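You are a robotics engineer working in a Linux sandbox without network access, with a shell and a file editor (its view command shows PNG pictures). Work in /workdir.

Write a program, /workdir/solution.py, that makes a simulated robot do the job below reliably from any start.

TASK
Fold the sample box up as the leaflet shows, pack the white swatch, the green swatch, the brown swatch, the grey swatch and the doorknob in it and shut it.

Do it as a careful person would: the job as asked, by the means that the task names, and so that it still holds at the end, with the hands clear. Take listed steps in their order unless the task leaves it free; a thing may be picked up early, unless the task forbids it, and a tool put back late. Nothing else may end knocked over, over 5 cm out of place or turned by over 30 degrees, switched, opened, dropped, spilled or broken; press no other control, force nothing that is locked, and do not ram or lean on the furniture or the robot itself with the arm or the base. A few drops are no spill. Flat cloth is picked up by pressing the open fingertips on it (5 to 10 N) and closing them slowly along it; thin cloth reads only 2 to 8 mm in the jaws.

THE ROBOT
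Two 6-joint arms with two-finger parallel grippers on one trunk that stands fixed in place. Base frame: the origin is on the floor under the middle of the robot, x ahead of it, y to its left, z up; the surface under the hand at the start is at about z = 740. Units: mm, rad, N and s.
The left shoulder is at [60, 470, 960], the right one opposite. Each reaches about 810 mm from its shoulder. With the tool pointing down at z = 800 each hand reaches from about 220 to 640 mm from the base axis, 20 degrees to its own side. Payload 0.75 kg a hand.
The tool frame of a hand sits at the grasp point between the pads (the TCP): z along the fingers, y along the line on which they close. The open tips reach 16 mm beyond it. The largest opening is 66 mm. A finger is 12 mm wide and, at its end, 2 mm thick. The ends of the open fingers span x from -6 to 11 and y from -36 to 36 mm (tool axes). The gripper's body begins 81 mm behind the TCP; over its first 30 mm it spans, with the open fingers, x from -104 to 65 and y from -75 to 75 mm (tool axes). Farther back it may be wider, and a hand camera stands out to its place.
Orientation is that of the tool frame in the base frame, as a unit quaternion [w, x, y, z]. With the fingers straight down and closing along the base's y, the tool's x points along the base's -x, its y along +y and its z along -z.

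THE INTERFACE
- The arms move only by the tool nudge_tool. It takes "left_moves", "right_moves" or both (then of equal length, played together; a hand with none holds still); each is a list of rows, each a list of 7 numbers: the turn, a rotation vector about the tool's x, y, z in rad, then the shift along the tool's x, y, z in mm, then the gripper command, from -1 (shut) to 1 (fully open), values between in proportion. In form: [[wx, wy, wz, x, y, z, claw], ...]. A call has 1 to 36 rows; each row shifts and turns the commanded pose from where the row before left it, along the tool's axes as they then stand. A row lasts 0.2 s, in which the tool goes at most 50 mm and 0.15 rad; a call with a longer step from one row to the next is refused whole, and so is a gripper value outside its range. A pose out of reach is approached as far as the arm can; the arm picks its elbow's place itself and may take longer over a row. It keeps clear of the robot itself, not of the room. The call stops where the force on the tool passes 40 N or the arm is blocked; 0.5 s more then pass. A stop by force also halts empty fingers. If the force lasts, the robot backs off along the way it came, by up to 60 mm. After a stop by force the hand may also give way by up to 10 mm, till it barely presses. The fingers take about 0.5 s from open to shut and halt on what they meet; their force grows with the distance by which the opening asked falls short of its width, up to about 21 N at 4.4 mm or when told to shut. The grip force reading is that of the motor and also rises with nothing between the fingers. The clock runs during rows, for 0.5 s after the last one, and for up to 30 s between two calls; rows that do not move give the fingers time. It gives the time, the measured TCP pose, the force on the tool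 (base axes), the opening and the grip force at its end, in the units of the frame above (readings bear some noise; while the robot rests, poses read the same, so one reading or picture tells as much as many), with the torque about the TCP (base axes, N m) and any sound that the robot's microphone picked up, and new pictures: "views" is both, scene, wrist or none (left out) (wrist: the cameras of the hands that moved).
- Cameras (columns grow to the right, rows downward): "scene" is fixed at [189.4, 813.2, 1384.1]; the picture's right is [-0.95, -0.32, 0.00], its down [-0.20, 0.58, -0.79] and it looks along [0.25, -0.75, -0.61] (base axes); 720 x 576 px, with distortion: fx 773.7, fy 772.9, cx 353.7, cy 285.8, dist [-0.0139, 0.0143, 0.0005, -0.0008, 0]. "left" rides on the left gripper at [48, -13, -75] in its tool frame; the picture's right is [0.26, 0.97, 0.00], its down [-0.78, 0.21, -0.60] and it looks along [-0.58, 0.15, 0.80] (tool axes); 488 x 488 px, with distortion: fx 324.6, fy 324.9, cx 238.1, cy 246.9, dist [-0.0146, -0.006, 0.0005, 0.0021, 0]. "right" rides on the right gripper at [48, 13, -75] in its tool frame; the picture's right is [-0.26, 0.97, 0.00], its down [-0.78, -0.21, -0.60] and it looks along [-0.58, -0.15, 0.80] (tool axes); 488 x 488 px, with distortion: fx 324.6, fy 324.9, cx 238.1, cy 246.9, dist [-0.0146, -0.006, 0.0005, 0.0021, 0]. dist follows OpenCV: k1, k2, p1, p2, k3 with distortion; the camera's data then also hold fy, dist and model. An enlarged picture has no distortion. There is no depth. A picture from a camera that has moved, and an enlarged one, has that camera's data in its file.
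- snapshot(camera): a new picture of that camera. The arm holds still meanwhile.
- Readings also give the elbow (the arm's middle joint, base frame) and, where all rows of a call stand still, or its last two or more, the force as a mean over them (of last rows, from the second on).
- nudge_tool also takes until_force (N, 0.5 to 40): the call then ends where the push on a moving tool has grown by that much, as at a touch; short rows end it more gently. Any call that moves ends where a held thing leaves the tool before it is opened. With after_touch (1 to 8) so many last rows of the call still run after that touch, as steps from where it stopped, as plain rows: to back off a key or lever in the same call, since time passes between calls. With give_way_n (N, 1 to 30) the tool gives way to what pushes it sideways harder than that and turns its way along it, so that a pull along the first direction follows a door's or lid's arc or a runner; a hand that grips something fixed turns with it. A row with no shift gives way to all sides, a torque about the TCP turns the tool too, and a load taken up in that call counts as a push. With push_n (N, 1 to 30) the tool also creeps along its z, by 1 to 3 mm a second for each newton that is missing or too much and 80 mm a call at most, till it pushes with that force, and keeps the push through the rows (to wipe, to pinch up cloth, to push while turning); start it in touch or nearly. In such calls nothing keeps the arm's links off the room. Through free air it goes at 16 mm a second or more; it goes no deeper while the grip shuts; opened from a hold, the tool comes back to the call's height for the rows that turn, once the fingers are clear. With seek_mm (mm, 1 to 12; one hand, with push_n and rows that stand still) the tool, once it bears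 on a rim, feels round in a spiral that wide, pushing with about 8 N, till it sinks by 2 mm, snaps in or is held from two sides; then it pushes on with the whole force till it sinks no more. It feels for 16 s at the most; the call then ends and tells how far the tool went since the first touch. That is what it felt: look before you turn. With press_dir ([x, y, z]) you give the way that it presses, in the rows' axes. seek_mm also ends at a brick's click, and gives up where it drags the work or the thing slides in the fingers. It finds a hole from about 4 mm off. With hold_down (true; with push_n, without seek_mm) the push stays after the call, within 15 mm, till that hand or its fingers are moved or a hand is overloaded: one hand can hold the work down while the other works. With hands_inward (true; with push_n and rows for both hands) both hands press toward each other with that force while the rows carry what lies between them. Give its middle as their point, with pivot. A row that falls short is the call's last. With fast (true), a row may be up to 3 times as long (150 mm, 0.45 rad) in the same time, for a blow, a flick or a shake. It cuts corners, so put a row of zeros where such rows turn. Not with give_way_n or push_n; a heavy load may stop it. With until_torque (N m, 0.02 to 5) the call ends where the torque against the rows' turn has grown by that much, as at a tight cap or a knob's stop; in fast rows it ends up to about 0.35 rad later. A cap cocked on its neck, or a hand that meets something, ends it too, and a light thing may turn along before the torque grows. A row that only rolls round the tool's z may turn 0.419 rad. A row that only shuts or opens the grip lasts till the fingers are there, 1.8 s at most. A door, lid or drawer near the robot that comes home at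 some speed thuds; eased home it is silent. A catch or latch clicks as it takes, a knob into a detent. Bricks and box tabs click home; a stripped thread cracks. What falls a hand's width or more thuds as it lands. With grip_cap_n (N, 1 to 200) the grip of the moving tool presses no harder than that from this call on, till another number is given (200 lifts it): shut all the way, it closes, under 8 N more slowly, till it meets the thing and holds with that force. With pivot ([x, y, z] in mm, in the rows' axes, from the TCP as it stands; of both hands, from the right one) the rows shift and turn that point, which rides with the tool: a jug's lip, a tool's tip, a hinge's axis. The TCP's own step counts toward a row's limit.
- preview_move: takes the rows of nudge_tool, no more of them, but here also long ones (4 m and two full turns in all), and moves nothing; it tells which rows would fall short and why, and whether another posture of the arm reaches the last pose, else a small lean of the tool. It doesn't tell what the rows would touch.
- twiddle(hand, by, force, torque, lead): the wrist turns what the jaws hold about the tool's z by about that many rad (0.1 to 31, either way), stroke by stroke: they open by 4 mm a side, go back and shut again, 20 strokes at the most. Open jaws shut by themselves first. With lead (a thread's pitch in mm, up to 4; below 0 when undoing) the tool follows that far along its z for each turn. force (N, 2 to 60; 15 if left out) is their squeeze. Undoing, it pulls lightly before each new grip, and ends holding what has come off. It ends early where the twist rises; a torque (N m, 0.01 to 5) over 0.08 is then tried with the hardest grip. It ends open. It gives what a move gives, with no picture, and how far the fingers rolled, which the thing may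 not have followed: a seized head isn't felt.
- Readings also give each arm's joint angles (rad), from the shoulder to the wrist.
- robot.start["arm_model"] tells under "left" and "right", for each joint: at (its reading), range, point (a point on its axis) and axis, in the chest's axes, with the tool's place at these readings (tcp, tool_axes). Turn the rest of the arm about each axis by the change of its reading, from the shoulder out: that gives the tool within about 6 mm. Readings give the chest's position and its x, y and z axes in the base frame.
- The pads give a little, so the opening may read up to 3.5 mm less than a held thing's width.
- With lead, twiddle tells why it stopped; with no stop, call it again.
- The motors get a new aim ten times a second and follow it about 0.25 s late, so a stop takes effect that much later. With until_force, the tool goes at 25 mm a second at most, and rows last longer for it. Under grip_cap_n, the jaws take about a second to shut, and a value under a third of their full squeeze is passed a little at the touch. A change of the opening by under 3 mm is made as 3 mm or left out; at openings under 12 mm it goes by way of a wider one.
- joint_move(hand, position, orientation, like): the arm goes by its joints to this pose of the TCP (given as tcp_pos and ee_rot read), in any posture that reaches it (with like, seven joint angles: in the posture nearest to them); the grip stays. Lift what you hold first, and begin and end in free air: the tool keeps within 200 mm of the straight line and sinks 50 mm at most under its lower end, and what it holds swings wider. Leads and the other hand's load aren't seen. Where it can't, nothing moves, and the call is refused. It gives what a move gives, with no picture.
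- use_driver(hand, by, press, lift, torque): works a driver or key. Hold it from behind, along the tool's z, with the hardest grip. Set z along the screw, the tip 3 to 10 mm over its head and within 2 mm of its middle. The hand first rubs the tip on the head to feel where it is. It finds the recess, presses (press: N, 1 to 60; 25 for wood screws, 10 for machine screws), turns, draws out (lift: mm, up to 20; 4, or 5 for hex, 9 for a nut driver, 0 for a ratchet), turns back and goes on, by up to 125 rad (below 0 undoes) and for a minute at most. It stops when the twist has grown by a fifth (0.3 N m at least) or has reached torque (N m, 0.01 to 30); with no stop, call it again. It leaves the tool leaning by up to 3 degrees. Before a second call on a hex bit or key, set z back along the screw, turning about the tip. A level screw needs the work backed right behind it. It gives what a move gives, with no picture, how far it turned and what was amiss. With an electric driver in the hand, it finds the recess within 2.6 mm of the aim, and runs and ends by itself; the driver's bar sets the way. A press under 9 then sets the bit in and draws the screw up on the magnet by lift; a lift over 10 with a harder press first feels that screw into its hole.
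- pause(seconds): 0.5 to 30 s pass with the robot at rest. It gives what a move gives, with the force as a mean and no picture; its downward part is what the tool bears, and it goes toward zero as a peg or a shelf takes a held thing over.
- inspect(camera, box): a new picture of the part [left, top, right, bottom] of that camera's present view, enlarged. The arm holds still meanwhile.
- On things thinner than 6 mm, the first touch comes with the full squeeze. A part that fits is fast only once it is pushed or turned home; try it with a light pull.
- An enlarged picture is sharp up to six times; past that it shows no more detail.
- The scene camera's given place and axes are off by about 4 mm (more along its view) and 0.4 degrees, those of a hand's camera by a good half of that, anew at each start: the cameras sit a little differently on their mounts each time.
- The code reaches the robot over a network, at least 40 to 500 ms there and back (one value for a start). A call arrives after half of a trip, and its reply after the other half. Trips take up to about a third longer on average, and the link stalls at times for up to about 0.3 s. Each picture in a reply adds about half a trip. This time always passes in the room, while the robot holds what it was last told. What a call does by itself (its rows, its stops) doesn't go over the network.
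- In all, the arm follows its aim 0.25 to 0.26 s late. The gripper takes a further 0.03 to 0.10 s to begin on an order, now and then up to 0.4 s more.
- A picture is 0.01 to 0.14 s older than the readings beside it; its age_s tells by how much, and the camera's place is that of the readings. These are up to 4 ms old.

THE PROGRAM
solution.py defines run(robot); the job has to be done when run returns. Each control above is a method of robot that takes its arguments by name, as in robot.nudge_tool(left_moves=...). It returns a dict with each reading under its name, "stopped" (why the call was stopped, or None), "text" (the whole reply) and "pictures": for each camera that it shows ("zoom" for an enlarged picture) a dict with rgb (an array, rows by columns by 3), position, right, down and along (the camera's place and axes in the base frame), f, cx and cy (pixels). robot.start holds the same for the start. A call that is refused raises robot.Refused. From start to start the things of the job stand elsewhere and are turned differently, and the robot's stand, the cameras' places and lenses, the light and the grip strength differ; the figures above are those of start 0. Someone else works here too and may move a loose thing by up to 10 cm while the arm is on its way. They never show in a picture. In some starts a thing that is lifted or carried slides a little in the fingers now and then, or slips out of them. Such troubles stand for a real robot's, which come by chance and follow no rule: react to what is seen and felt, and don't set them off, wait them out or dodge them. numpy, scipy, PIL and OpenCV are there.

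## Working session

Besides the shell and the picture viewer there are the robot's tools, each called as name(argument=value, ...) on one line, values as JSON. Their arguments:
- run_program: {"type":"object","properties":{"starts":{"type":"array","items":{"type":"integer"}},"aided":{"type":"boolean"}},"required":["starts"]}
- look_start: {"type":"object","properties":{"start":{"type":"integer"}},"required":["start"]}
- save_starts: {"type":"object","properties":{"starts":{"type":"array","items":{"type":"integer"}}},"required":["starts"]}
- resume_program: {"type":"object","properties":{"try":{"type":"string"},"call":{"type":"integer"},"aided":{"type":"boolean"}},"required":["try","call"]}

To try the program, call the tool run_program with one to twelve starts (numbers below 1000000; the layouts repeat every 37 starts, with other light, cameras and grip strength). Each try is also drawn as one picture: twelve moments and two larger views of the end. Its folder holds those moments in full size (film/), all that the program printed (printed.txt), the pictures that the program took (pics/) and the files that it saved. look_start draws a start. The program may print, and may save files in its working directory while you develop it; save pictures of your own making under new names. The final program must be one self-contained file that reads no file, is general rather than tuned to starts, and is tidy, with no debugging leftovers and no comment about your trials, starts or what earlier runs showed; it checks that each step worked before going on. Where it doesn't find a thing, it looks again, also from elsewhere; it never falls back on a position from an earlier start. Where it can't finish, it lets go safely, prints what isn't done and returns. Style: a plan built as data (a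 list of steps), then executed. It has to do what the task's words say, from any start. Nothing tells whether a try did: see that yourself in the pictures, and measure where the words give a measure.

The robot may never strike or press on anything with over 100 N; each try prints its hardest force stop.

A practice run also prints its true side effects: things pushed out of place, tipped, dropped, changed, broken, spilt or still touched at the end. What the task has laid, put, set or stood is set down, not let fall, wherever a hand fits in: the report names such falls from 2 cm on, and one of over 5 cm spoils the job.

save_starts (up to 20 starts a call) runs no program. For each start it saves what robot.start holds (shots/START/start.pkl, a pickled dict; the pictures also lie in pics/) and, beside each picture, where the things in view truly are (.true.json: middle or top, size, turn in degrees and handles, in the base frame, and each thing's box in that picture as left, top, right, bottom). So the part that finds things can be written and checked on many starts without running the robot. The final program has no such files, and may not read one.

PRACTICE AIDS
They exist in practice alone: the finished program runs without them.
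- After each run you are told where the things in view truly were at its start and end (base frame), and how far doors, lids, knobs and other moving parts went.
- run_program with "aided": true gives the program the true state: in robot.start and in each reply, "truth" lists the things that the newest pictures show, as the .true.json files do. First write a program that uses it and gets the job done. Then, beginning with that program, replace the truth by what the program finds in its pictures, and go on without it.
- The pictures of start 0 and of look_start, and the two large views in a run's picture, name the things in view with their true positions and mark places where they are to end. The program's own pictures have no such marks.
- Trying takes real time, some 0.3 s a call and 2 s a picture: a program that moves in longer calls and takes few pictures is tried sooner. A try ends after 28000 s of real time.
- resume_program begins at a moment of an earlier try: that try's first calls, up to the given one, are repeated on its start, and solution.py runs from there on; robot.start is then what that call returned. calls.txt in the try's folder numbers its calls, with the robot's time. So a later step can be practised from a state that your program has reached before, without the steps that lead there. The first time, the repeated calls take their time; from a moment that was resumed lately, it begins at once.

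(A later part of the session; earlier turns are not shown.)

```bash
cd /workdir && : > fine.txt && wc -l src/*.py && cat src/a_geometry.py src/b_box.py src/c_arm.py
```

```text
   123 src/a_geometry.py
   105 src/b_box.py
   216 src/c_arm.py
   279 src/d_sight.py
   127 src/d_things.py
   335 src/e_rig.py
   486 src/f_fold.py
   135 src/g_lid.py
   233 src/h_pack.py
    94 src/z_plan.py
  2133 total
"""Folds the sample box, packs the four swatches and the doorknob in it and shuts it.

The job is the list PLAN at the end of this file. Every step looks at the box before it acts and
checks its result; a step that fails lets go, finds the box again and is repeated.

Box frame: origin under the middle of the floor, u away from the robot, v towards the front wall.
Lengths are in mm, forces in N, fold angles and leans in degrees, joint angles in rad.
"""
import itertools
import re
from collections import namedtuple
from contextlib import suppress
from dataclasses import dataclass, replace

import cv2
import numpy as np
from scipy.spatial.distance import cdist
from scipy.spatial.transform import Rotation

DEG = np.pi / 180
TABLE = 740.0
DOWN = np.array([0.0, 0.0, -1.0])
HANDS = ('left', 'right')
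OTHER = {'left': 'right', 'right': 'left'}


class Trouble(Exception):
    """A step did not work out."""


# ---------------------------------------------------------------------------- geometry

def rot_x(angle):
    c, s = np.cos(angle), np.sin(angle)
    return np.array([[1.0, 0, 0], [0, c, -s], [0, s, c]])


def rot_y(angle):
    c, s = np.cos(angle), np.sin(angle)
    return np.array([[c, 0, s], [0, 1.0, 0], [-s, 0, c]])


def rot_z(angle):
    c, s = np.cos(angle), np.sin(angle)
    return np.array([[c, -s, 0], [s, c, 0], [0, 0, 1.0]])


def rot(vector):
    return cv2.Rodrigues(np.asarray(vector, float))[0]


def rotvec(matrix):
    return Rotation.from_matrix(matrix).as_rotvec()


def norm(vector):
    return np.linalg.norm(vector, axis=-1)


def unit(vector):
    return np.asarray(vector, float) / norm(vector)


def turned(degrees):
    """The complex factor that turns a point y + iz of a cross-section."""
    return np.exp(1j * DEG * degrees)


def wrap(angle, period=2 * np.pi):
    return (angle + period / 2) % period - period / 2


def pose(axes=np.eye(3), at=(0, 0, 0)):
    frame = np.eye(4)
    frame[:3, :3], frame[:3, 3] = axes, at
    return frame


def inverse(frame):
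    return pose(frame[:3, :3].T, -frame[:3, :3].T @ frame[:3, 3])


def place(frame, points):
    return np.asarray(points, float) @ frame[:3, :3].T + frame[:3, 3]


def from_twist(twist):
    return pose(rot(twist[:3]), twist[3:6])


def twist(start, end):
    """The turn and the shift from one frame to another, in the first one's axes."""
    step = inverse(start) @ end
    return np.r_[rotvec(step[:3, :3]), step[:3, 3]]


def between(start, end, part):
    return start @ from_twist(twist(start, end) * part)


def moved(frame, shift):
    return pose(frame[:3, :3], frame[:3, 3] + shift)


def raised(frame, height):
    return moved(frame, [0, 0, height])


def backed(frame, distance):
    return moved(frame, -distance * frame[:3, 2])


def aim(z, x):
    """Axes with this z, and with their x as near to the given one as can be."""
    z = unit(z)
    x = unit(x - z * np.dot(x, z))
    return np.column_stack([x, np.cross(z, x), z])


def on_table(spot):
    """The frame of something that lies at (x, y, yaw)."""
    return pose(rot_z(spot[2]), [spot[0], spot[1], TABLE])


# ---------------------------------------------------------------------------- the box

CARD = 3.0
Panel = namedtuple('Panel', 'parent outward crease outline')


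def blank_panels():
    """The blank's panels: what each hangs on, where its crease runs, and its outline when flat."""
    def both_sides(half):
        return np.vstack([half, np.array(half[::-1]) * [-1, 1]])

    tabs = [(42, 199.6), (44, 202.7), (74, 202.7), (76, 199.6)]
    panels = {
        'floor': Panel(None, None, 0, both_sides([(106.5, 91.5), (106.5, -91.5)])),
        'front': Panel('floor', (0, 1), 91.5, both_sides([(107.5, 142.7), (107.5, 91.5)])),
        'top': Panel('front', (0, 1), 142.7, both_sides([(103.8, 149.5), (103.8, 142.7)])),
        'inner': Panel('top', (0, 1), 149.5, both_sides(tabs + [(100.8, 199.6), (103.5, 149.5)])),
        'back': Panel('floor', (0, -1), 91.5, both_sides([(107.5, -91.5), (107.5, -142.6)])),
        'lid': Panel('back', (0, -1), 142.6, both_sides([(102, -142.6), (102, -315.3)])),
        'tuck': Panel('lid', (0, -1), 315.3, both_sides([(96, -315.3), (85, -358)])),
    }
    side = np.array([(106.5, 88.2), (157.5, 88.2), (157.5, -88.2), (106.5, -88.2)])
    front_ear = np.array([(109.7, 88.2), (109.7, 149.3), (145.6, 149.3), (155.5, 129.5), (155.5, 88.2)])
    back_ear = np.array([(109.7, -88.2), (109.7, -147), (146, -147), (155.5, -127), (155.5, -88.2)])
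    wing = np.array([(102, -147), (110, -149.5), (122.7, -158.3), (135.3, -176.2), (144.5, -195),
                     (144.5, -293), (102, -308)])
    for name, sign in (('near', -1), ('far', 1)):
        panels[f'{name} side'] = Panel('floor', (sign, 0), 106.5, side * [sign, 1])
        panels[f'{name} front ear'] = Panel(f'{name} side', (0, 1), 88.2, front_ear * [sign, 1])
        panels[f'{name} back ear'] = Panel(f'{name} side', (0, -1), 88.2, back_ear * [sign, 1])
        panels[f'{name} wing'] = Panel('lid', (sign, 0), 102, wing * [sign, 1])
    return panels


def hinge_frame(panel):
    """x runs along the crease, y out along the flat flap, z off its inner face."""
    y = np.array([*panel.outward, 0.0])
    axes = np.column_stack([np.cross(y, [0, 0, 1]), y, [0, 0, 1]])
    return pose(axes, y * panel.crease + [0, 0, CARD / 2])


def inside(outline, point):
    return cv2.pointPolygonTest(outline.astype('f4'), tuple(map(float, point)), True)


def face_points(outline, spacing=14):
    """A grid of points that covers a panel."""
    axes = [np.linspace(lo + 1, hi - 1, int((hi - lo) / spacing) + 2)
            for lo, hi in zip(outline.min(0), outline.max(0))]
    return np.array([(*p, CARD / 2) for p in itertools.product(*axes) if inside(outline, p) > -2])


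def edge_points(name, spacing=6):
    """Rows of (u, v, direction u, direction v, tolerance) along a panel's edges."""
    outline, rows = PANELS[name].outline, []
    for start, end in zip(outline, np.roll(outline, -1, 0)):
        length, along = norm(end - start), unit(end - start)
        count = int((length - 4) / spacing)
        for k in range(count):
            point = start + along * (2 + (k + 0.5) * (length - 4) / count)
            creased = any(inside(p.outline, point) > -0.5 for n, p in PANELS.items() if n != name)
            rows.append([*point, *along, 1.2 if creased else 0.4])
    return np.array(rows)


def hangs_on(name, flap):
    return name is not None and (name == flap or hangs_on(PANELS[name].parent, flap))


PANELS = blank_panels()
HINGES = {name: hinge_frame(panel) for name, panel in PANELS.items() if panel.parent}
FACES = {name: face_points(panel.outline) for name, panel in PANELS.items()}
EDGES = {name: edge_points(name) for name in PANELS}
LINEAGE = np.array([[hangs_on(name, flap) for flap in HINGES] for name in PANELS])


@dataclass
class Box:
    """The box at a spot (x, y, yaw), with the angle of each fold."""
    spot: np.ndarray
    folds: dict

    @property
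    def frame(self):
        return on_table(self.spot)

    def folded(self, folds):
        return Box(self.spot, {**self.folds, **folds})

    def crease(self, name):
        """The frame of a flap's crease, with y along the flap as it would lie unfolded."""
        return self.panel(PANELS[name].parent) @ HINGES[name]

    def flap(self, name):
        """The frame of a flap's crease, with y along the flap as it stands."""
        return self.crease(name) @ pose(rot_x(self.folds.get(name, 0) * DEG))

    def panel(self, name):
        """The frame that takes a panel's points on the flat blank to where they are now."""
        return self.frame if name == 'floor' else self.flap(name) @ inverse(HINGES[name])

    def points(self, skip=()):
        return np.vstack([place(self.panel(n), face) for n, face in FACES.items() if n not in skip])


# ---------------------------------------------------------------------------- the arms

SHOULDER = {'left': np.array([60.0, 470, 960]), 'right': np.array([60.0, -470, 960])}
JOINT_SIGN = {'left': np.array([-1, 1, 1, -1, 1, -1.0]), 'right': np.ones(6)}
JOINT_MIN = np.array([-3.054, -1.815, 0.035, -3.054, -1.8326, -3.054])
JOINT_MAX = np.array([3.054, 1.2217, 3.1067, 3.054, 2.199, 3.054])
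JOINT_STIFFNESS = np.array([110e3, 280e3, 300e3, 80e3, 80e3, 20e3])
UPPER_ARM, FOREARM, HAND_LENGTH, ELBOW_BEND = 305.86, 300.0, 199.74, 0.196
TIP, TIP_CENTRE = 15.5, 3.7
OPEN = 66.0
FINGER = np.array([(-31, 6, -53), (-3, 0, TIP), (9, 0, TIP), (23, 6, -52), (23, 25, -52),
                   (20, 23, -35), (9, 3, TIP), (-3, 3, TIP), (-24, 23, -35), (-31, 25, -53)])
FINGERTIP = np.array([(-5.1, 0.6, 0.5), (-1.3, -0.2, 16), (8.8, -0.1, 16), (13.2, 5.5, -1)])


def chain(hand, q):
    """The tool's frame, and a point and the axis of each joint."""
    base = rot_z(q[0])
    shoulder = SHOULDER[hand]
    elbow = shoulder + base @ rot_y(q[1] + ELBOW_BEND)[:, 2] * UPPER_ARM
    fore = base @ rot_y(q[1] + q[2])
    wrist = elbow + fore[:, 2] * FOREARM
    rolled = fore @ rot_z(q[3])
    axes = rolled @ rot_y(q[4]) @ rot_z(q[5])
    return (pose(axes, wrist + axes[:, 2] * HAND_LENGTH),
            np.array([shoulder, shoulder, elbow, wrist, wrist, wrist]),
            np.array([base[:, 2], base[:, 1], base[:, 1], fore[:, 2], rolled[:, 1], axes[:, 2]]))


def forward(hand, q):
    return chain(hand, q)[0]


def jacobian(hand, q):
    tool, points, axes = chain(hand, q)
    return np.vstack([np.cross(axes, tool[:3, 3] - points).T, axes.T])


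def solve_joints(hand, tool):
    """The joint angles, elbow up and wrist bent down, that give a tool frame; None if out of reach."""
    wrist = tool[:3, 3] - tool[:3, 2] * HAND_LENGTH - SHOULDER[hand]
    span = norm(wrist)
    if span > UPPER_ARM + FOREARM - 0.5:
        return None
    heading, slope = np.arctan2(wrist[1], wrist[0]), np.arctan2(norm(wrist[:2]), wrist[2])
    upper = slope - np.arccos((UPPER_ARM ** 2 + span ** 2 - FOREARM ** 2) / (2 * UPPER_ARM * span))
    fore = slope + np.arccos((FOREARM ** 2 + span ** 2 - UPPER_ARM ** 2) / (2 * FOREARM * span))
    rest = (rot_z(heading) @ rot_y(fore)).T @ tool[:3, :3]
    return np.array([heading, upper - ELBOW_BEND, fore - upper + ELBOW_BEND,
                     np.arctan2(rest[1, 2], rest[0, 2]), np.arccos(np.clip(rest[2, 2], -1, 1)),
                     np.arctan2(rest[2, 1], -rest[2, 0])])


def droop(hand, q):
    """How far each joint hangs under the arm's weight, and the friction that this load adds."""
    tool, points, axes = chain(hand, q)
    upper, fore = unit(points[2] - points[1]), unit(points[3] - points[2])
    upper_x, fore_x = np.cross(axes[1], upper), np.cross(axes[4], fore)
    x, z = tool[:3, 0], tool[:3, 2]
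    levers = np.array([
        0 * z, -1.155 * upper - 0.294 * upper_x - 0.413 * fore - 0.076 * fore_x - 0.2 * z - 0.037 * x,
        -0.255 * fore + 0.216 * fore_x - 0.071 * z + 0.196 * x, -0.424 * z + 0.06 * x,
        -0.084 * z - 0.039 * x, -0.257 * x])
    friction = 1.188 * (np.cross(0.5 * upper + 0.3 * fore, axes[1])[2] - 0.6)
    return np.cross(levers, axes)[:, 2] * DEG, np.array([0, friction, 0, 0, 0, 0]) * DEG


def read_tool(reply, hand):
    w, x, y, z = reply[f'{hand}_ee_rot']
    return pose(Rotation.from_quat([x, y, z, w]).as_matrix(), reply[f'{hand}_tcp_pos'])


def read_joints(reply, hand):
    """The joint readings, refined by the more finely read tool pose."""
    q = np.delete(np.array(reply[f'{hand}_joint angles']), 2) * JOINT_SIGN[hand]
    read, model = read_tool(reply, hand), forward(hand, q)
    miss = np.r_[read[:3, 3] - model[:3, 3], rotvec(read[:3, :3] @ model[:3, :3].T)]
    weight = np.array([0.015] * 3 + [1] * 3)
    system = np.vstack([jacobian(hand, q) * weight[:, None], np.eye(6)])
    return q + np.linalg.lstsq(system, np.r_[miss * weight, np.zeros(6)], rcond=None)[0]


def camera_frame(picture):
    return pose(np.column_stack([picture[k] for k in ('right', 'down', 'along')]), picture['position'])


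@dataclass
class Way:
    """A waypoint: the tool's true frame, the opening, and the force that the hand leans with.

    A frame or an opening of None stays as it is. It takes steps of at most `step`, `rows` at least.
    """
    tool: np.ndarray = None
    width: float = None
    force: np.ndarray = (0, 0, 0)
    step: float = None
    rows: int = 1


class Arm:
    """One soft arm: turns true tool frames into rows, allowing for its errors, droop and friction.

    `error` holds the joints' offsets and gains, the shift of the base, and the turn and shift of
    the camera on its mount. Pictures refine it; `learn` refines the friction from the readings.
    """
    SPREAD = np.r_[np.array([2, 1.2, 1.2, 4, 2, 4]) * DEG, [0.004] * 6, [1.0] * 3,
                   [0.2 * DEG] * 3, [1.7, 1.7, 3.0]]
    BIAS_SPREAD = np.array([0.09, 0.09, 0.14, 0.18, 0.16, 0.2]) * DEG
    PIVOT = np.array([380, 0, 850.0])

    def __init__(self, hand, reply, error):
        self.hand, self.error = hand, error
        self.middle = np.array([0.9 * JOINT_SIGN[hand][0], 0.4, 1.6, 0, 1.1, 0])
        self.mount = inverse(read_tool(reply, hand)) @ camera_frame(reply['pictures'][hand])
        self.q = read_joints(reply, hand)
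        self.target, self.leaning, self.sent = self.q.copy(), self.q.copy(), self.q.copy()
        self.command = forward(hand, self.q + droop(hand, self.q)[0])
        self.width, self.force = OPEN, np.zeros(3)
        self.play = np.array([0.29, 0.79, 0.46, 0.14, 0.11, 0.31]) * DEG
        self.lead, self.bias = np.zeros(6), np.zeros(6)
        play_spread = np.array([0.05, 0.08, 0.06, 0.04, 0.03, 0.06]) * DEG
        self.doubt = np.diag(np.r_[[3.0] * 3, [0.4 * DEG] * 3, play_spread, self.BIAS_SPREAD] ** 2)

    def tool(self, q=None, error=None):
        """The true tool frame at these joint readings."""
        q, error = self.q if q is None else q, self.error if error is None else error
        return moved(forward(self.hand, q + error[:6] + error[6:12] * (q - self.middle)), error[12:15])

    def camera(self, q, error):
        return self.tool(q, error) @ self.mount @ from_twist(error[15:])

    def goal(self):
        return self.tool(self.target)

    def joints(self, tool):
        """The joint readings at which the tool truly has this frame; None if there are none."""
        q = solve_joints(self.hand, moved(tool, -self.error[12:15]))
        if q is None:
            return None
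        q = (q - self.error[:6] + self.error[6:12] * self.middle) / (1 + self.error[6:12])
        return q if (q > JOINT_MIN + 0.01).all() and (q < JOINT_MAX - 0.01).all() else None

    def reaches(self, tool):
        return self.joints(tool) is not None

    def schedule(self, ways, step):
        """One (joints, opening, force) for each row on the way through the waypoints."""
        plan, last, q = [], Way(self.goal(), self.width, self.force), self.target
        for way in ways:
            way = replace(way, tool=last.tool if way.tool is None else way.tool,
                          width=last.width if way.width is None else way.width,
                          force=np.array(way.force, float))
            span, size = twist(last.tool, way.tool), way.step or step
            count = max(way.rows, norm(span[3:]) / size, norm(span[:3]) / min(0.115, size / 100))
            for part in np.linspace(0, 1, int(np.ceil(count)) + 1)[1:]:
                before, q = q, self.joints(last.tool @ from_twist(span * part))
                if q is None or np.abs(q - before).max() > 1.2:
                    raise Trouble(f'the {self.hand} arm cannot follow its path')
                plan.append((q, last.width + (way.width - last.width) * part,
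                             last.force + (way.force - last.force) * part))
            last = way
        return plan

    def rows_to(self, q, width, force):
        """Rows that aim past the joints' droop and friction, and lean on the tips with the force."""
        self.target, self.width, self.force = q, width, force
        wrench = np.r_[force, np.cross(forward(self.hand, q)[:3, 2] * TIP, force)]
        q = q + jacobian(self.hand, q).T @ wrench / JOINT_STIFFNESS
        self.lead = np.clip(self.lead + (q - self.leaning) / (0.04 * DEG), -1, 1)
        self.leaning = q
        sag, friction = droop(self.hand, q)
        share = np.interp(norm(force), [5, 18], [1, 0.5])
        self.sent = q + sag + (self.play + friction) * self.lead * share + self.bias
        start, self.command = self.command, forward(self.hand, self.sent)
        span = twist(start, self.command)
        count = int(max(norm(span[:3]) / 0.145, norm(span[3:]) / 48)) + 1
        stages = [start @ from_twist(span * part) for part in np.linspace(0, 1, count + 1)]
        claw = float(np.clip(2 * width / OPEN - 1, -1, 1))
        return [[*map(float, twist(a, b)), claw] for a, b in zip(stages, stages[1:])]

    def set_off(self):
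        """Joints that rest short of their aim have to be led that way."""
        short = self.leaning - self.q
        self.lead = np.clip(self.lead + short * (np.abs(short) > 0.1 * DEG) / (0.04 * DEG), -1, 1)

    def stopped(self, commanded):
        """A stop has put the commanded pose where the arm was."""
        self.command, self.leaning, self.lead = forward(self.hand, commanded), self.q.copy(), np.zeros(6)
        self.doubt[:6, :6] += np.diag([4.0] * 3 + [0.6 * DEG] * 3) ** 2

    def learn(self, before, free):
        """Kalman step on the command's offset, the joints' play and a local bias, after a move."""
        keep = np.exp(-norm(self.q - before) / 0.7)
        fade = np.r_[np.ones(12), [keep] * 6]
        drift = np.r_[np.array([0.3] * 3 + [0.04 * DEG] * 3) ** 2 * (1 - keep), np.zeros(6),
                      self.BIAS_SPREAD ** 2 * (1 - keep ** 2)]
        self.bias = self.bias * keep
        self.doubt = self.doubt * np.outer(fade, fade) + np.diag(drift)
        slid = (np.abs(self.lead) > 0.99) & ((self.q - before) * self.lead > 0.25 * DEG)
        if not free or not slid.any():
            return
        sag, friction = droop(self.hand, self.q)
        offset, weight = np.eye(6), np.array([1, 1, 1, 200, 200, 200])[:, None]
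        offset[:3, 3:] = np.cross(np.eye(3), self.command[:3, 3] - self.PIVOT).T
        by_offset = -np.linalg.pinv(jacobian(self.hand, self.q) * weight, 1e-2) @ (offset * weight)
        model = np.c_[by_offset, np.diag(self.lead), np.eye(6)][slid]
        miss = (self.sent - self.q - sag - (self.play + friction) * self.lead - self.bias)[slid]
        noise = np.eye(slid.sum()) * (0.08 * DEG) ** 2
        gain = self.doubt @ model.T @ np.linalg.inv(model @ self.doubt @ model.T + noise)
        change = gain @ miss
        self.doubt = self.doubt - gain @ model @ self.doubt
        turn = rot(change[3:6])
        self.command = pose(turn, self.PIVOT + change[:3] - turn @ self.PIVOT) @ self.command
        self.play, self.bias = self.play + change[6:12], self.bias + change[12:]
```

```bash
cd /workdir && cat src/d_sight.py src/d_things.py
```

```text
# ---------------------------------------------------------------------------- seeing the box

class Shot:
    """A picture without its distortion, with the joint readings of the arm that took it."""

    def __init__(self, name, picture, q=None):
        self.name, self.q, self.given = name, q, camera_frame(picture)
        self.focal = np.array([picture['f'], picture.get('fy', picture['f'])])
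        self.centre = np.array([picture['cx'], picture['cy']])
        lens = np.vstack([np.c_[np.diag(self.focal), self.centre], [0, 0, 1]])
        rgb = np.asarray(picture['rgb'])
        maps = cv2.initUndistortRectifyMap(lens, np.array(picture.get('dist', [0.0] * 5), float), None,
                                           lens, rgb.shape[1::-1], cv2.CV_32FC1)
        self.rgb = cv2.remap(rgb.astype('f4'), *maps, cv2.INTER_LINEAR, borderMode=cv2.BORDER_REPLICATE)
        soft = cv2.GaussianBlur(self.rgb, (0, 0), 0.8)
        self.redness = (soft[..., 0] - soft[..., 1]) / (soft.sum(-1) + 20)

    def pixels(self, seen):
        """Where points, given in the camera's frame, lie in the picture."""
        return seen[..., :2] / np.maximum(seen[..., 2:], 1) * self.focal + self.centre

    def slopes(self, blur=1.0):
        """The gradients, to the right and downward, of the colours' logarithms with their hue stressed."""
        soft = np.log(cv2.GaussianBlur(self.rgb, (0, 0), blur) + 8)
        soft = 3 * soft - 2 * soft.mean(2, keepdims=True)
        return cv2.Sobel(soft, cv2.CV_32F, 1, 0) / 8, cv2.Sobel(soft, cv2.CV_32F, 0, 1) / 8


def sample(image, pixels, outside=np.nan):
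    if not pixels.size:
        return np.zeros(pixels.shape[:-1] + image.shape[2:])
    rows = pixels.reshape(len(pixels), -1, 2).astype('f4')
    values = cv2.remap(image, rows, None, cv2.INTER_LINEAR, borderValue=[outside] * 3)
    return values.reshape(pixels.shape[:-1] + image.shape[2:])


def contrast(shot, slopes, points, directions):
    """How each colour changes across edges, given in the camera's frame."""
    pixels = shot.pixels(points)
    along = shot.pixels(points + directions) - pixels
    along /= norm(along)[..., None] + 1e-9
    return sample(slopes[0], pixels, 0) * along[..., 1:] - sample(slopes[1], pixels, 0) * along[..., :1]


def climb(score, centre, spans, rounds=3, count=7):
    """The best place of a score on ever finer grids, and the score there."""
    grid = np.array(list(itertools.product(np.linspace(-1, 1, count), repeat=len(spans)))) * spans
    for _ in range(rounds):
        scores = score(centre + grid)
        centre, grid = centre + grid[scores.argmax()], grid * 2.4 / (count - 1)
    return centre, scores.max()


def clip_near(polygon, depth=15):
    """The part of a polygon that lies in front of the camera."""
    kept = []
    for a, b in zip(polygon, np.roll(polygon, -1, 0)):
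        if a[2] >= depth:
            kept.append(a)
        if (a[2] - depth) * (b[2] - depth) < 0:
            kept.append(a + (b - a) * (depth - a[2]) / (b[2] - a[2]))
    return np.array(kept)


def outline_of(box, shot, camera):
    """The box's mask in a picture, and points on its outline with their outward normals there."""
    mask, parts = np.zeros(shot.redness.shape, 'u1'), []
    for index, (name, panel) in enumerate(PANELS.items()):
        frame = inverse(camera) @ box.panel(name)
        for height in (0, CARD):
            face = place(frame, np.c_[panel.outline, np.full(len(panel.outline), height)])
            face = face if face[:, 2].min() > 15 else clip_near(face)
            if len(face):
                cv2.fillPoly(mask, [np.round(shot.pixels(face) * 8).astype('i4')], 1, shift=3)
        edges = EDGES[name]
        parts.append(np.c_[edges[:, :2] @ frame[:3, :2].T + frame[:3, 3], edges[:, 2:4] @ frame[:3, :2].T,
                           np.tile([*frame[:3, 2] * CARD, index], (len(edges), 1)), edges[:, 4]])
    rows = np.vstack(parts)
    rows = rows[rows[:, 2] > 30]
    along = shot.pixels(rows[:, :3] + rows[:, 3:6]) - shot.pixels(rows[:, :3])
    normal = along[:, ::-1] * [-1, 1] / (norm(along)[:, None] + 1e-9)
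    rows, normal = np.vstack([rows, rows]), np.vstack([normal, -normal])
    inner, outer = rows[:, :3], rows[:, :3] + rows[:, 6:9]
    farther = ((shot.pixels(outer) - shot.pixels(inner)) * normal).sum(1) > 0
    points = np.where(farther[:, None], outer, inner)
    beyond = shot.pixels(points)[:, None] + normal[:, None] * np.array([2, 4, 6.5])[:, None]
    bare = (sample(mask.astype('f4'), beyond) < 0.3).all(1)
    bare &= np.tile(norm(along) * inner[:len(along), 2] > 0.15 * shot.focal[0], 2)
    return mask > 0, points[bare], normal[bare], rows[bare, 9].astype(int), rows[bare, 10]


def find_edges(cardness, pixels, normal, reach):
    """How far along each normal the card gives way to the table; NaN where it does not."""
    steps = np.arange(-np.ceil(reach.max()) - 6, np.ceil(reach.max()) + 6.01, 0.5)
    values = sample(cardness, pixels[:, None] + normal[:, None] * steps[:, None])

    def at(offset):
        return values[:, 12 + offset:values.shape[1] - 12 + offset]

    steps = steps[12:-12]
    drop = np.nan_to_num(at(-2) - at(2))
    fits = (at(-5) + at(-8) + at(-11) > 1.1) & (at(5) + at(8) + at(11) < -1.1)
    score = drop * (fits & (np.abs(steps) <= reach[:, None]))
    best = np.argmax(score * (1 - 0.4 * np.abs(steps) / reach[:, None]), 1)
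    near = np.clip(best[:, None] + np.arange(-3, 4), 0, len(steps) - 1)
    weight = np.take_along_axis(drop, near, 1)
    weight = np.maximum(weight - 0.5 * weight.max(1, keepdims=True), 0) + 1e-9
    found = score[np.arange(len(best)), best] > 0.35
    return np.where(found, (steps[near] * weight).sum(1) / weight.sum(1), np.nan)


def edge_slopes(box, shot, camera, points, normal, owners):
    """How each outline point moves along its normal with the camera, the box's spot and each fold."""
    lens = normal * shot.focal / points[:, 2:]
    slope = np.c_[lens, -(lens * points[:, :2]).sum(1) / points[:, 2]]
    pull, where = slope @ camera[:3, :3].T, place(camera, points)
    creases = np.array([box.crease(name) for name in HINGES])
    swing = np.cross(where[:, None] - creases[:, :3, 3], pull[:, None])
    return np.c_[np.cross(slope, points), -slope, pull[:, :2],
                 np.cross(where - box.frame[:3, 3], pull)[:, 2],
                 (swing * creases[:, :3, 0]).sum(2) * LINEAGE[owners] * DEG]


Fit = namedtuple('Fit', 'guess change doubt cover matched wrong mask')


class Belief:
    """A Gaussian estimate of the arms' and the scene camera's errors, the box's spot and its folds.

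    Each picture refines all of them together, from the outline of the card against the table.
    """
    SLOT = {'left': slice(0, 21), 'right': slice(21, 42), 'scene': slice(42, 48)}
    SPOT = slice(48, 51)
    FOLD = {name: 51 + k for k, name in enumerate(HINGES)}
    SPREAD = np.r_[Arm.SPREAD, Arm.SPREAD, [0.4 * DEG] * 3, 4, 4, 7, 60, 60, 20 * DEG, [0.2] * len(HINGES)]
    SHAKE = np.r_[[0.07 * DEG] * 3, [0.35] * 3, np.zeros(3 + len(HINGES))]

    def __init__(self, reply):
        self.mean = np.zeros(len(self.SPREAD))
        self.mean[self.SPOT] = 420, 50, 0
        self.doubt = np.diag(self.SPREAD ** 2)
        self.arms = {hand: Arm(hand, reply, self.mean[self.SLOT[hand]]) for hand in HANDS}
        self.grey, self.gauged = dict.fromkeys(self.SLOT, 0.0), False

    def box(self, change=None):
        state = self.mean[self.SPOT.start:] + (0 if change is None else change)
        return Box(state[:3], dict(zip(HINGES, state[3:])))

    def camera(self, shot, change=0):
        error = self.mean[self.SLOT[shot.name]] + change
        if shot.name == 'scene':
            return shot.given @ from_twist(error)
        return self.arms[shot.name].camera(shot.q, error)

    def cardness(self, shot):
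        """1 for card, -1 for table and 0 for what is grey."""
        return (shot.redness - self.grey[shot.name]) / 0.037

    def expect(self, name, angle, spread):
        index = self.FOLD[name]
        self.mean[index], self.doubt[index], self.doubt[:, index] = angle, 0, 0
        self.doubt[index, index] = spread ** 2

    def spread(self, index):
        return np.sqrt(self.doubt[index, index])

    def forget(self):
        self.doubt = np.diag(self.SPREAD ** 2)

    def loosen(self, shift, turn, fold=1.2):
        """The box may have slid and turned this much, and its raised flaps have moved."""
        bent = np.abs(self.mean[self.SPOT.stop:]) > 3
        self.doubt += np.diag(np.r_[np.zeros(self.SPOT.start), shift, shift, turn * DEG, bent * fold] ** 2)

    def search(self, shot, shift, turn):
        """The change of the box's spot, within these bounds, with which it covers the most card."""
        box, to_camera = self.box(), inverse(self.camera(shot))
        points = place(inverse(box.frame), box.points())[::2]
        votes = cv2.GaussianBlur(np.nan_to_num(np.clip(self.cardness(shot), -1, 1)), (0, 0), 2)
        best = np.zeros(3)
        for step, turn_step in ((14, 5 * DEG), (4, 1.5 * DEG)):
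            line = np.arange(-np.ceil(shift / step), np.ceil(shift / step) + 1) * step
            shifts = best[:2] + np.array(list(itertools.product(line, line)))
            count, trials = np.ceil(turn * DEG / turn_step), []
            for yaw in best[2] + np.arange(-count, count + 1) * turn_step:
                seen = place(to_camera @ on_table(box.spot + [0, 0, yaw]), points)
                seen = seen + (shifts @ to_camera[:3, :2].T)[:, None]
                depth = np.maximum(seen[..., 2], 60)
                score = (sample(votes, shot.pixels(seen), 0) / depth ** 2).sum(1)
                trials.append((score.max(), *shifts[score.argmax()], yaw))
            best, shift, turn = np.array(max(trials)[1:]), step, turn_step / DEG
        return best

    def sensitivity(self, shot):
        """How the state moves what a picture depends on: its camera, the box's spot and the folds."""
        slot, camera = self.SLOT[shot.name], self.camera(shot)
        matrix = np.eye(len(self.mean))[self.SPOT.start - 6:]
        matrix[:6] = 0
        matrix[:6, slot] = np.transpose([twist(camera, self.camera(shot, 1e-5 * nudge)) / 1e-5
                                         for nudge in np.eye(slot.stop - slot.start)])
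        return matrix

    def fit(self, shot, prior, guess, spot):
        """Gauss-Newton fit of the box's outline to a picture, for a guessed change of the folds."""
        cardness, inverse_prior, doubt = self.cardness(shot), np.linalg.inv(prior), prior
        change, offset = np.r_[np.zeros(6), spot, 0 * guess], np.r_[np.zeros(3), guess]
        for widest in (40, 30, 22, 15, 10, 7, 5, 4, 3):
            camera, box = self.camera(shot) @ from_twist(change), self.box(change[6:] + offset)
            mask, points, normal, owners, tolerance = outline_of(box, shot, camera)
            if len(points) < 8:
                return Fit(guess, change, prior, -np.inf, 0, 0, mask)
            slopes = edge_slopes(box, shot, camera, points, normal, owners)
            noise = np.hypot(0.7, tolerance * shot.focal[0] / points[:, 2])
            reach = np.clip(3 * np.sqrt(((slopes @ prior) * slopes).sum(1)), 3, widest) + noise
            miss = find_edges(cardness, shot.pixels(points), normal, reach)
            found, miss, step = np.isfinite(miss), np.nan_to_num(miss), np.zeros(len(change))
            for _ in range(4):
                scale = np.maximum(reach / 4, noise)
                weight = found / (1 + ((miss - slopes @ step) / scale) ** 2) / (1.5 * scale) ** 2
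                doubt = np.linalg.inv(slopes.T @ (slopes * weight[:, None]) + inverse_prior)
                step = doubt @ (slopes.T @ (weight * miss) - inverse_prior @ change)
            change = change + step
        matched = found & (np.abs(miss - slopes @ step) < 2 * noise)
        across = shot.pixels(points)[:, None] + normal[:, None] * (noise[:, None, None] + 3) * [[-1], [1]]
        sides = sample(cardness, across)
        wrong = ~matched & ((sides < -0.5).all(1) | (sides > 0.5).all(1))
        cover = np.nansum(np.clip(cardness[mask], -1, 1)) - 60 * change @ inverse_prior @ change
        return Fit(guess, change, doubt, cover - 400 * guess.any(), matched.sum(), wrong.sum(), mask)

    def see(self, shot, guesses=(), search=None):
        """Takes in a picture if the box's outline fits it. True if it does, None if too little shows.

        `guesses` are other sets of fold angles that may hold; `search` is a (shift, turn) within
        which the box is looked for first.
        """
        matrix = self.sensitivity(shot)
        prior = matrix @ self.doubt @ matrix.T + np.diag(self.SHAKE ** 2)
        spots, folds = [np.zeros(3)] + ([self.search(shot, *search)] if search else []), self.box().folds
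        changes = [np.array([guess.get(name, now) - now for name, now in folds.items()]) for guess in ({}, *guesses)]
        fit = max((self.fit(shot, prior, change, spot) for spot in spots for change in changes),
                  key=lambda fit: fit.cover)
        if fit.matched < max(45 if search else 18, 4 * fit.wrong):
            return False if fit.wrong > 8 else None
        self.mean[self.SPOT.stop:] += fit.guess
        gain = self.doubt @ matrix.T @ np.linalg.inv(prior)
        self.mean += gain @ fit.change
        self.doubt -= gain @ (prior - fit.doubt) @ gain.T
        self.doubt = (self.doubt + self.doubt.T) / 2
        self.learn_colours(shot, fit.mask)
        return True

    def see_fingertips(self, hand, shots):
        """Finds how a hand's camera sits on its mount, from its open fingers in some pictures."""
        to_camera, parts = inverse(self.arms[hand].mount), np.linspace(0.1, 0.9, 8)[:, None, None]
        corners = np.array([place(to_camera, (FINGERTIP + [0, OPEN / 2, 0]) * [1, side, 1]) for side in (-1, 1)])
        starts, edges = corners[:, :-1].reshape(-1, 3), np.diff(corners, axis=1).reshape(-1, 3)
        points, directions = (starts + edges * parts).reshape(-1, 3), np.tile(edges / 15, (len(parts), 1))
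        slopes = [shot.slopes() for shot in shots]

        def score(shifts):
            return sum(np.sqrt(norm(contrast(shot, slope, points - shifts[:, None], directions))).mean(1)
                       for shot, slope in zip(shots, slopes))

        shift = climb(score, np.zeros(3), [6.5, 6.5, 11], count=15)[0]
        matrix, end = np.zeros((3, len(self.mean))), self.SLOT[hand].stop
        matrix[:, end - 6:end] = np.c_[np.cross(np.eye(3), points.mean(0)).T, np.eye(3)]
        gain = self.doubt @ matrix.T @ np.linalg.inv(matrix @ self.doubt @ matrix.T + np.diag([0.1, 0.1, 0.5]))
        self.mean += gain @ (shift - matrix @ self.mean)
        self.doubt -= gain @ matrix @ self.doubt

    def learn_colours(self, shot, mask):
        cardness = self.cardness(shot)
        around = cv2.dilate(mask.astype('u1'), np.ones((41, 41))) > mask
        card, table = shot.redness[mask & (cardness > 0.3)], shot.redness[around & (cardness < -0.3)]
        if min(len(card), len(table)) > 3000:
            middle = (np.median(card) + np.median(table)) / 2
            self.grey[shot.name] += 0.5 * (middle - self.grey[shot.name])



# ---------------------------------------------------------------------------- seeing the things

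KNOB = 'doorknob'
THINGS = ('white swatch', 'green swatch', 'brown swatch', 'grey swatch', KNOB)
SWATCH_SIZE, KNOB_RADIUS, KNOB_WAIST = np.array([75.0, 50, 18]), 16.0, 7.0
LABEL = np.array([(x, y, 18.0) for x in (14, 19, 24, 29) for y in (-19, -14)])
CLEARNESS = dict(zip(THINGS, (0.12, 0.08, 0.11, 0.11, 0.13)))
Thing = namedtuple('Thing', 'name spot score in_box')


def ring(radius, count):
    turns = np.arange(count) * 2 * np.pi / count
    return np.c_[np.cos(turns), np.sin(turns), np.zeros(count)] * radius


def swatch_rim(margin=0):
    """Points along the four sides of a swatch's top, as (side, point, xyz)."""
    corners = np.array([(1, 1, 2), (-1, 1, 2), (-1, -1, 2), (1, -1, 2)]) * (SWATCH_SIZE / 2 + [margin, margin, 0])
    parts = np.linspace(0.12, 0.88, 8)[:, None]
    return np.array([a + (b - a) * parts for a, b in zip(corners, np.roll(corners, -1, 0))])


def knob_rim(margin=0):
    return ring(KNOB_RADIUS + margin, 24).reshape(6, 4, 3) + [0, 0, KNOB_WAIST]


def rim_of(name):
    return knob_rim if name == KNOB else swatch_rim


def footprint(name, spot, margin=0):
    return place(on_table(spot), rim_of(name)(margin).reshape(-1, 3))[:, :2]


def grid(low, high, step):
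    """Spots (x, y, 0) that cover a rectangle."""
    x, y = np.meshgrid(*[np.arange(lo, hi + 1, step) for lo, hi in zip(low, high)])
    return np.c_[x.ravel(), y.ravel(), np.zeros(x.size)]


class Sighting:
    """What one picture shows of the things that lie on the table, or on the box's floor."""

    def __init__(self, belief, shot, in_box=False):
        camera, self.box = belief.camera(shot), belief.box()
        self.shot, self.in_box, self.to_camera = shot, in_box, inverse(raised(camera, -CARD * in_box))
        scale = shot.focal[0] / (camera[2, 3] - TABLE)
        self.rough, self.fine = max(2.2, 2.4 * scale), max(0.9, 0.6 * scale)
        self.slopes = {blur: shot.slopes(blur) for blur in (self.rough, self.fine)}
        self.cardness, card = belief.cardness(shot), outline_of(self.box, shot, camera)[0]
        self.oddness = np.abs(self.cardness - 1.1) if in_box else self.cardness + 1
        self.oddness[card != in_box] = np.nan

    def seen(self, spots, points):
        """The points of a shape, laid at each of some spots (x, y, yaw), in the camera's frame."""
        spots = np.atleast_2d(spots)
        turned = (points[..., 0] + 1j * points[..., 1]).ravel() * np.exp(1j * spots[:, 2:])
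        heights = np.broadcast_to(points[..., 2].ravel() + TABLE, turned.shape)
        return place(self.to_camera, np.dstack([turned.real + spots[:, :1], turned.imag + spots[:, 1:2], heights]))

    def under(self, image, spots, points):
        return sample(image, self.shot.pixels(self.seen(spots, points)))

    def sharpness(self, spots, shape, blur):
        """How clearly all sides of a shape stand out at each spot."""
        points = self.seen(spots, shape)
        ahead = self.seen(spots, shape + np.gradient(shape, axis=1) / 10)
        sides = contrast(self.shot, self.slopes[blur], points, ahead - points).reshape(-1, *shape.shape)
        return np.exp(np.log(np.minimum(norm(sides.mean(2)) * blur, 0.25) + 1e-3).mean(1))

    def settle(self, rim, spot, reach=5):
        """The spot, near a given one, at which a rim stands out best, and how clearly it does."""
        spans = [reach, reach, 7 * DEG * (rim is swatch_rim)]
        return climb(lambda trial: self.sharpness(trial, rim(), self.fine), spot, spans, count=4 + 3 * (reach // 5))

    def name_at(self, rim, spot):
        """Tells the things apart by hue and grain; the green one from the table by its label."""
        top = np.vstack([rim(margin) for margin in ((-5, -12, -19) if rim is swatch_rim else (-3, -6, -10))])
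        hues, light = self.under(self.cardness, spot, top), np.log(self.under(self.shot.rgb, spot, top).sum(2) + 8)
        if np.isnan(hues).mean() > 0.3:
            return None
        hue, grain = np.nanmedian(hues), np.nanmedian(np.abs(light - np.nanmedian(light)))
        if rim is knob_rim:
            return KNOB if hue > 1.5 else None
        if hue < -0.6:
            labels = [self.under(self.cardness, spot, LABEL * [side, side, 1]).mean() for side in (-1, 1)]
            return None if np.max(labels) < hue + 0.5 else 'green swatch'
        return 'brown swatch' if hue > 1.2 else 'grey swatch' if grain > 0.04 else 'white swatch'

    def thing(self, seeds, rim):
        """The thing with this rim that lies in full view near some seeds, or None."""
        turns = np.arange(0, np.pi, 10 * DEG) if rim is swatch_rim else [0]
        spots = np.array([(x, y, turn) for x, y in seeds[:, :2] for turn in turns])
        rough = spots[np.argsort(self.sharpness(spots, rim(), self.rough))[-5:]]
        spot, score = max((self.settle(rim, start) for start in rough), key=lambda found: found[1])
        name, around = self.name_at(rim, spot), self.under(self.oddness, spot, rim(20))
        alone = self.in_box or (around < 0.7).sum() > max(0.7 * np.isfinite(around).sum(), 10)
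        whole = np.isfinite(self.under(self.cardness, spot, rim(1))).mean() > 0.93
        found = name and alone and whole and score > CLEARNESS[name]
        return Thing(name, spot, score, self.in_box) if found else None

    def confirm(self, name, spot):
        """The thing, if it lies about where it is expected; part of it may be hidden."""
        spot, score = self.settle(rim_of(name), spot, 10)
        found = score > 0.7 * CLEARNESS[name] and self.name_at(rim_of(name), spot) == name
        return Thing(name, spot, score, self.in_box) if found else None

    def things(self, low=(195, -690), high=(760, 690)):
        """The clearest thing of each name that lies in full view within these bounds."""
        spots, found = grid(low, high, 5), {}
        odd = (self.under(self.oddness, spots, ring(4, 4) + [0, 0, 15]) > 0.55).sum(1) >= 3
        marks = spots[odd]
        if len(marks) and not self.in_box:
            around = self.under(self.oddness, marks, ring(62, 24))
            marks = marks[((around < 0.55).sum(1) >= 8) & ((around > 0.55).sum(1) <= 11)]
        while len(marks):
            cluster = norm(marks - marks[np.argmax((cdist(marks, marks) < 25).sum(1))]) < 35
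            seeds = spots[cdist(spots, marks[cluster][::2]).min(1) < 22]
            thing = self.thing(seeds, swatch_rim) or self.thing(seeds, knob_rim)
            if thing:
                local = np.abs(place(inverse(on_table(thing.spot)), marks)[:, :2])
                cluster |= (local < np.abs(rim_of(thing.name)(16)).max((0, 1))[:2]).all(1)
                found[thing.name] = max(thing, found.get(thing.name, thing), key=lambda t: t.score)
            marks = marks[~cluster]
        return found
```

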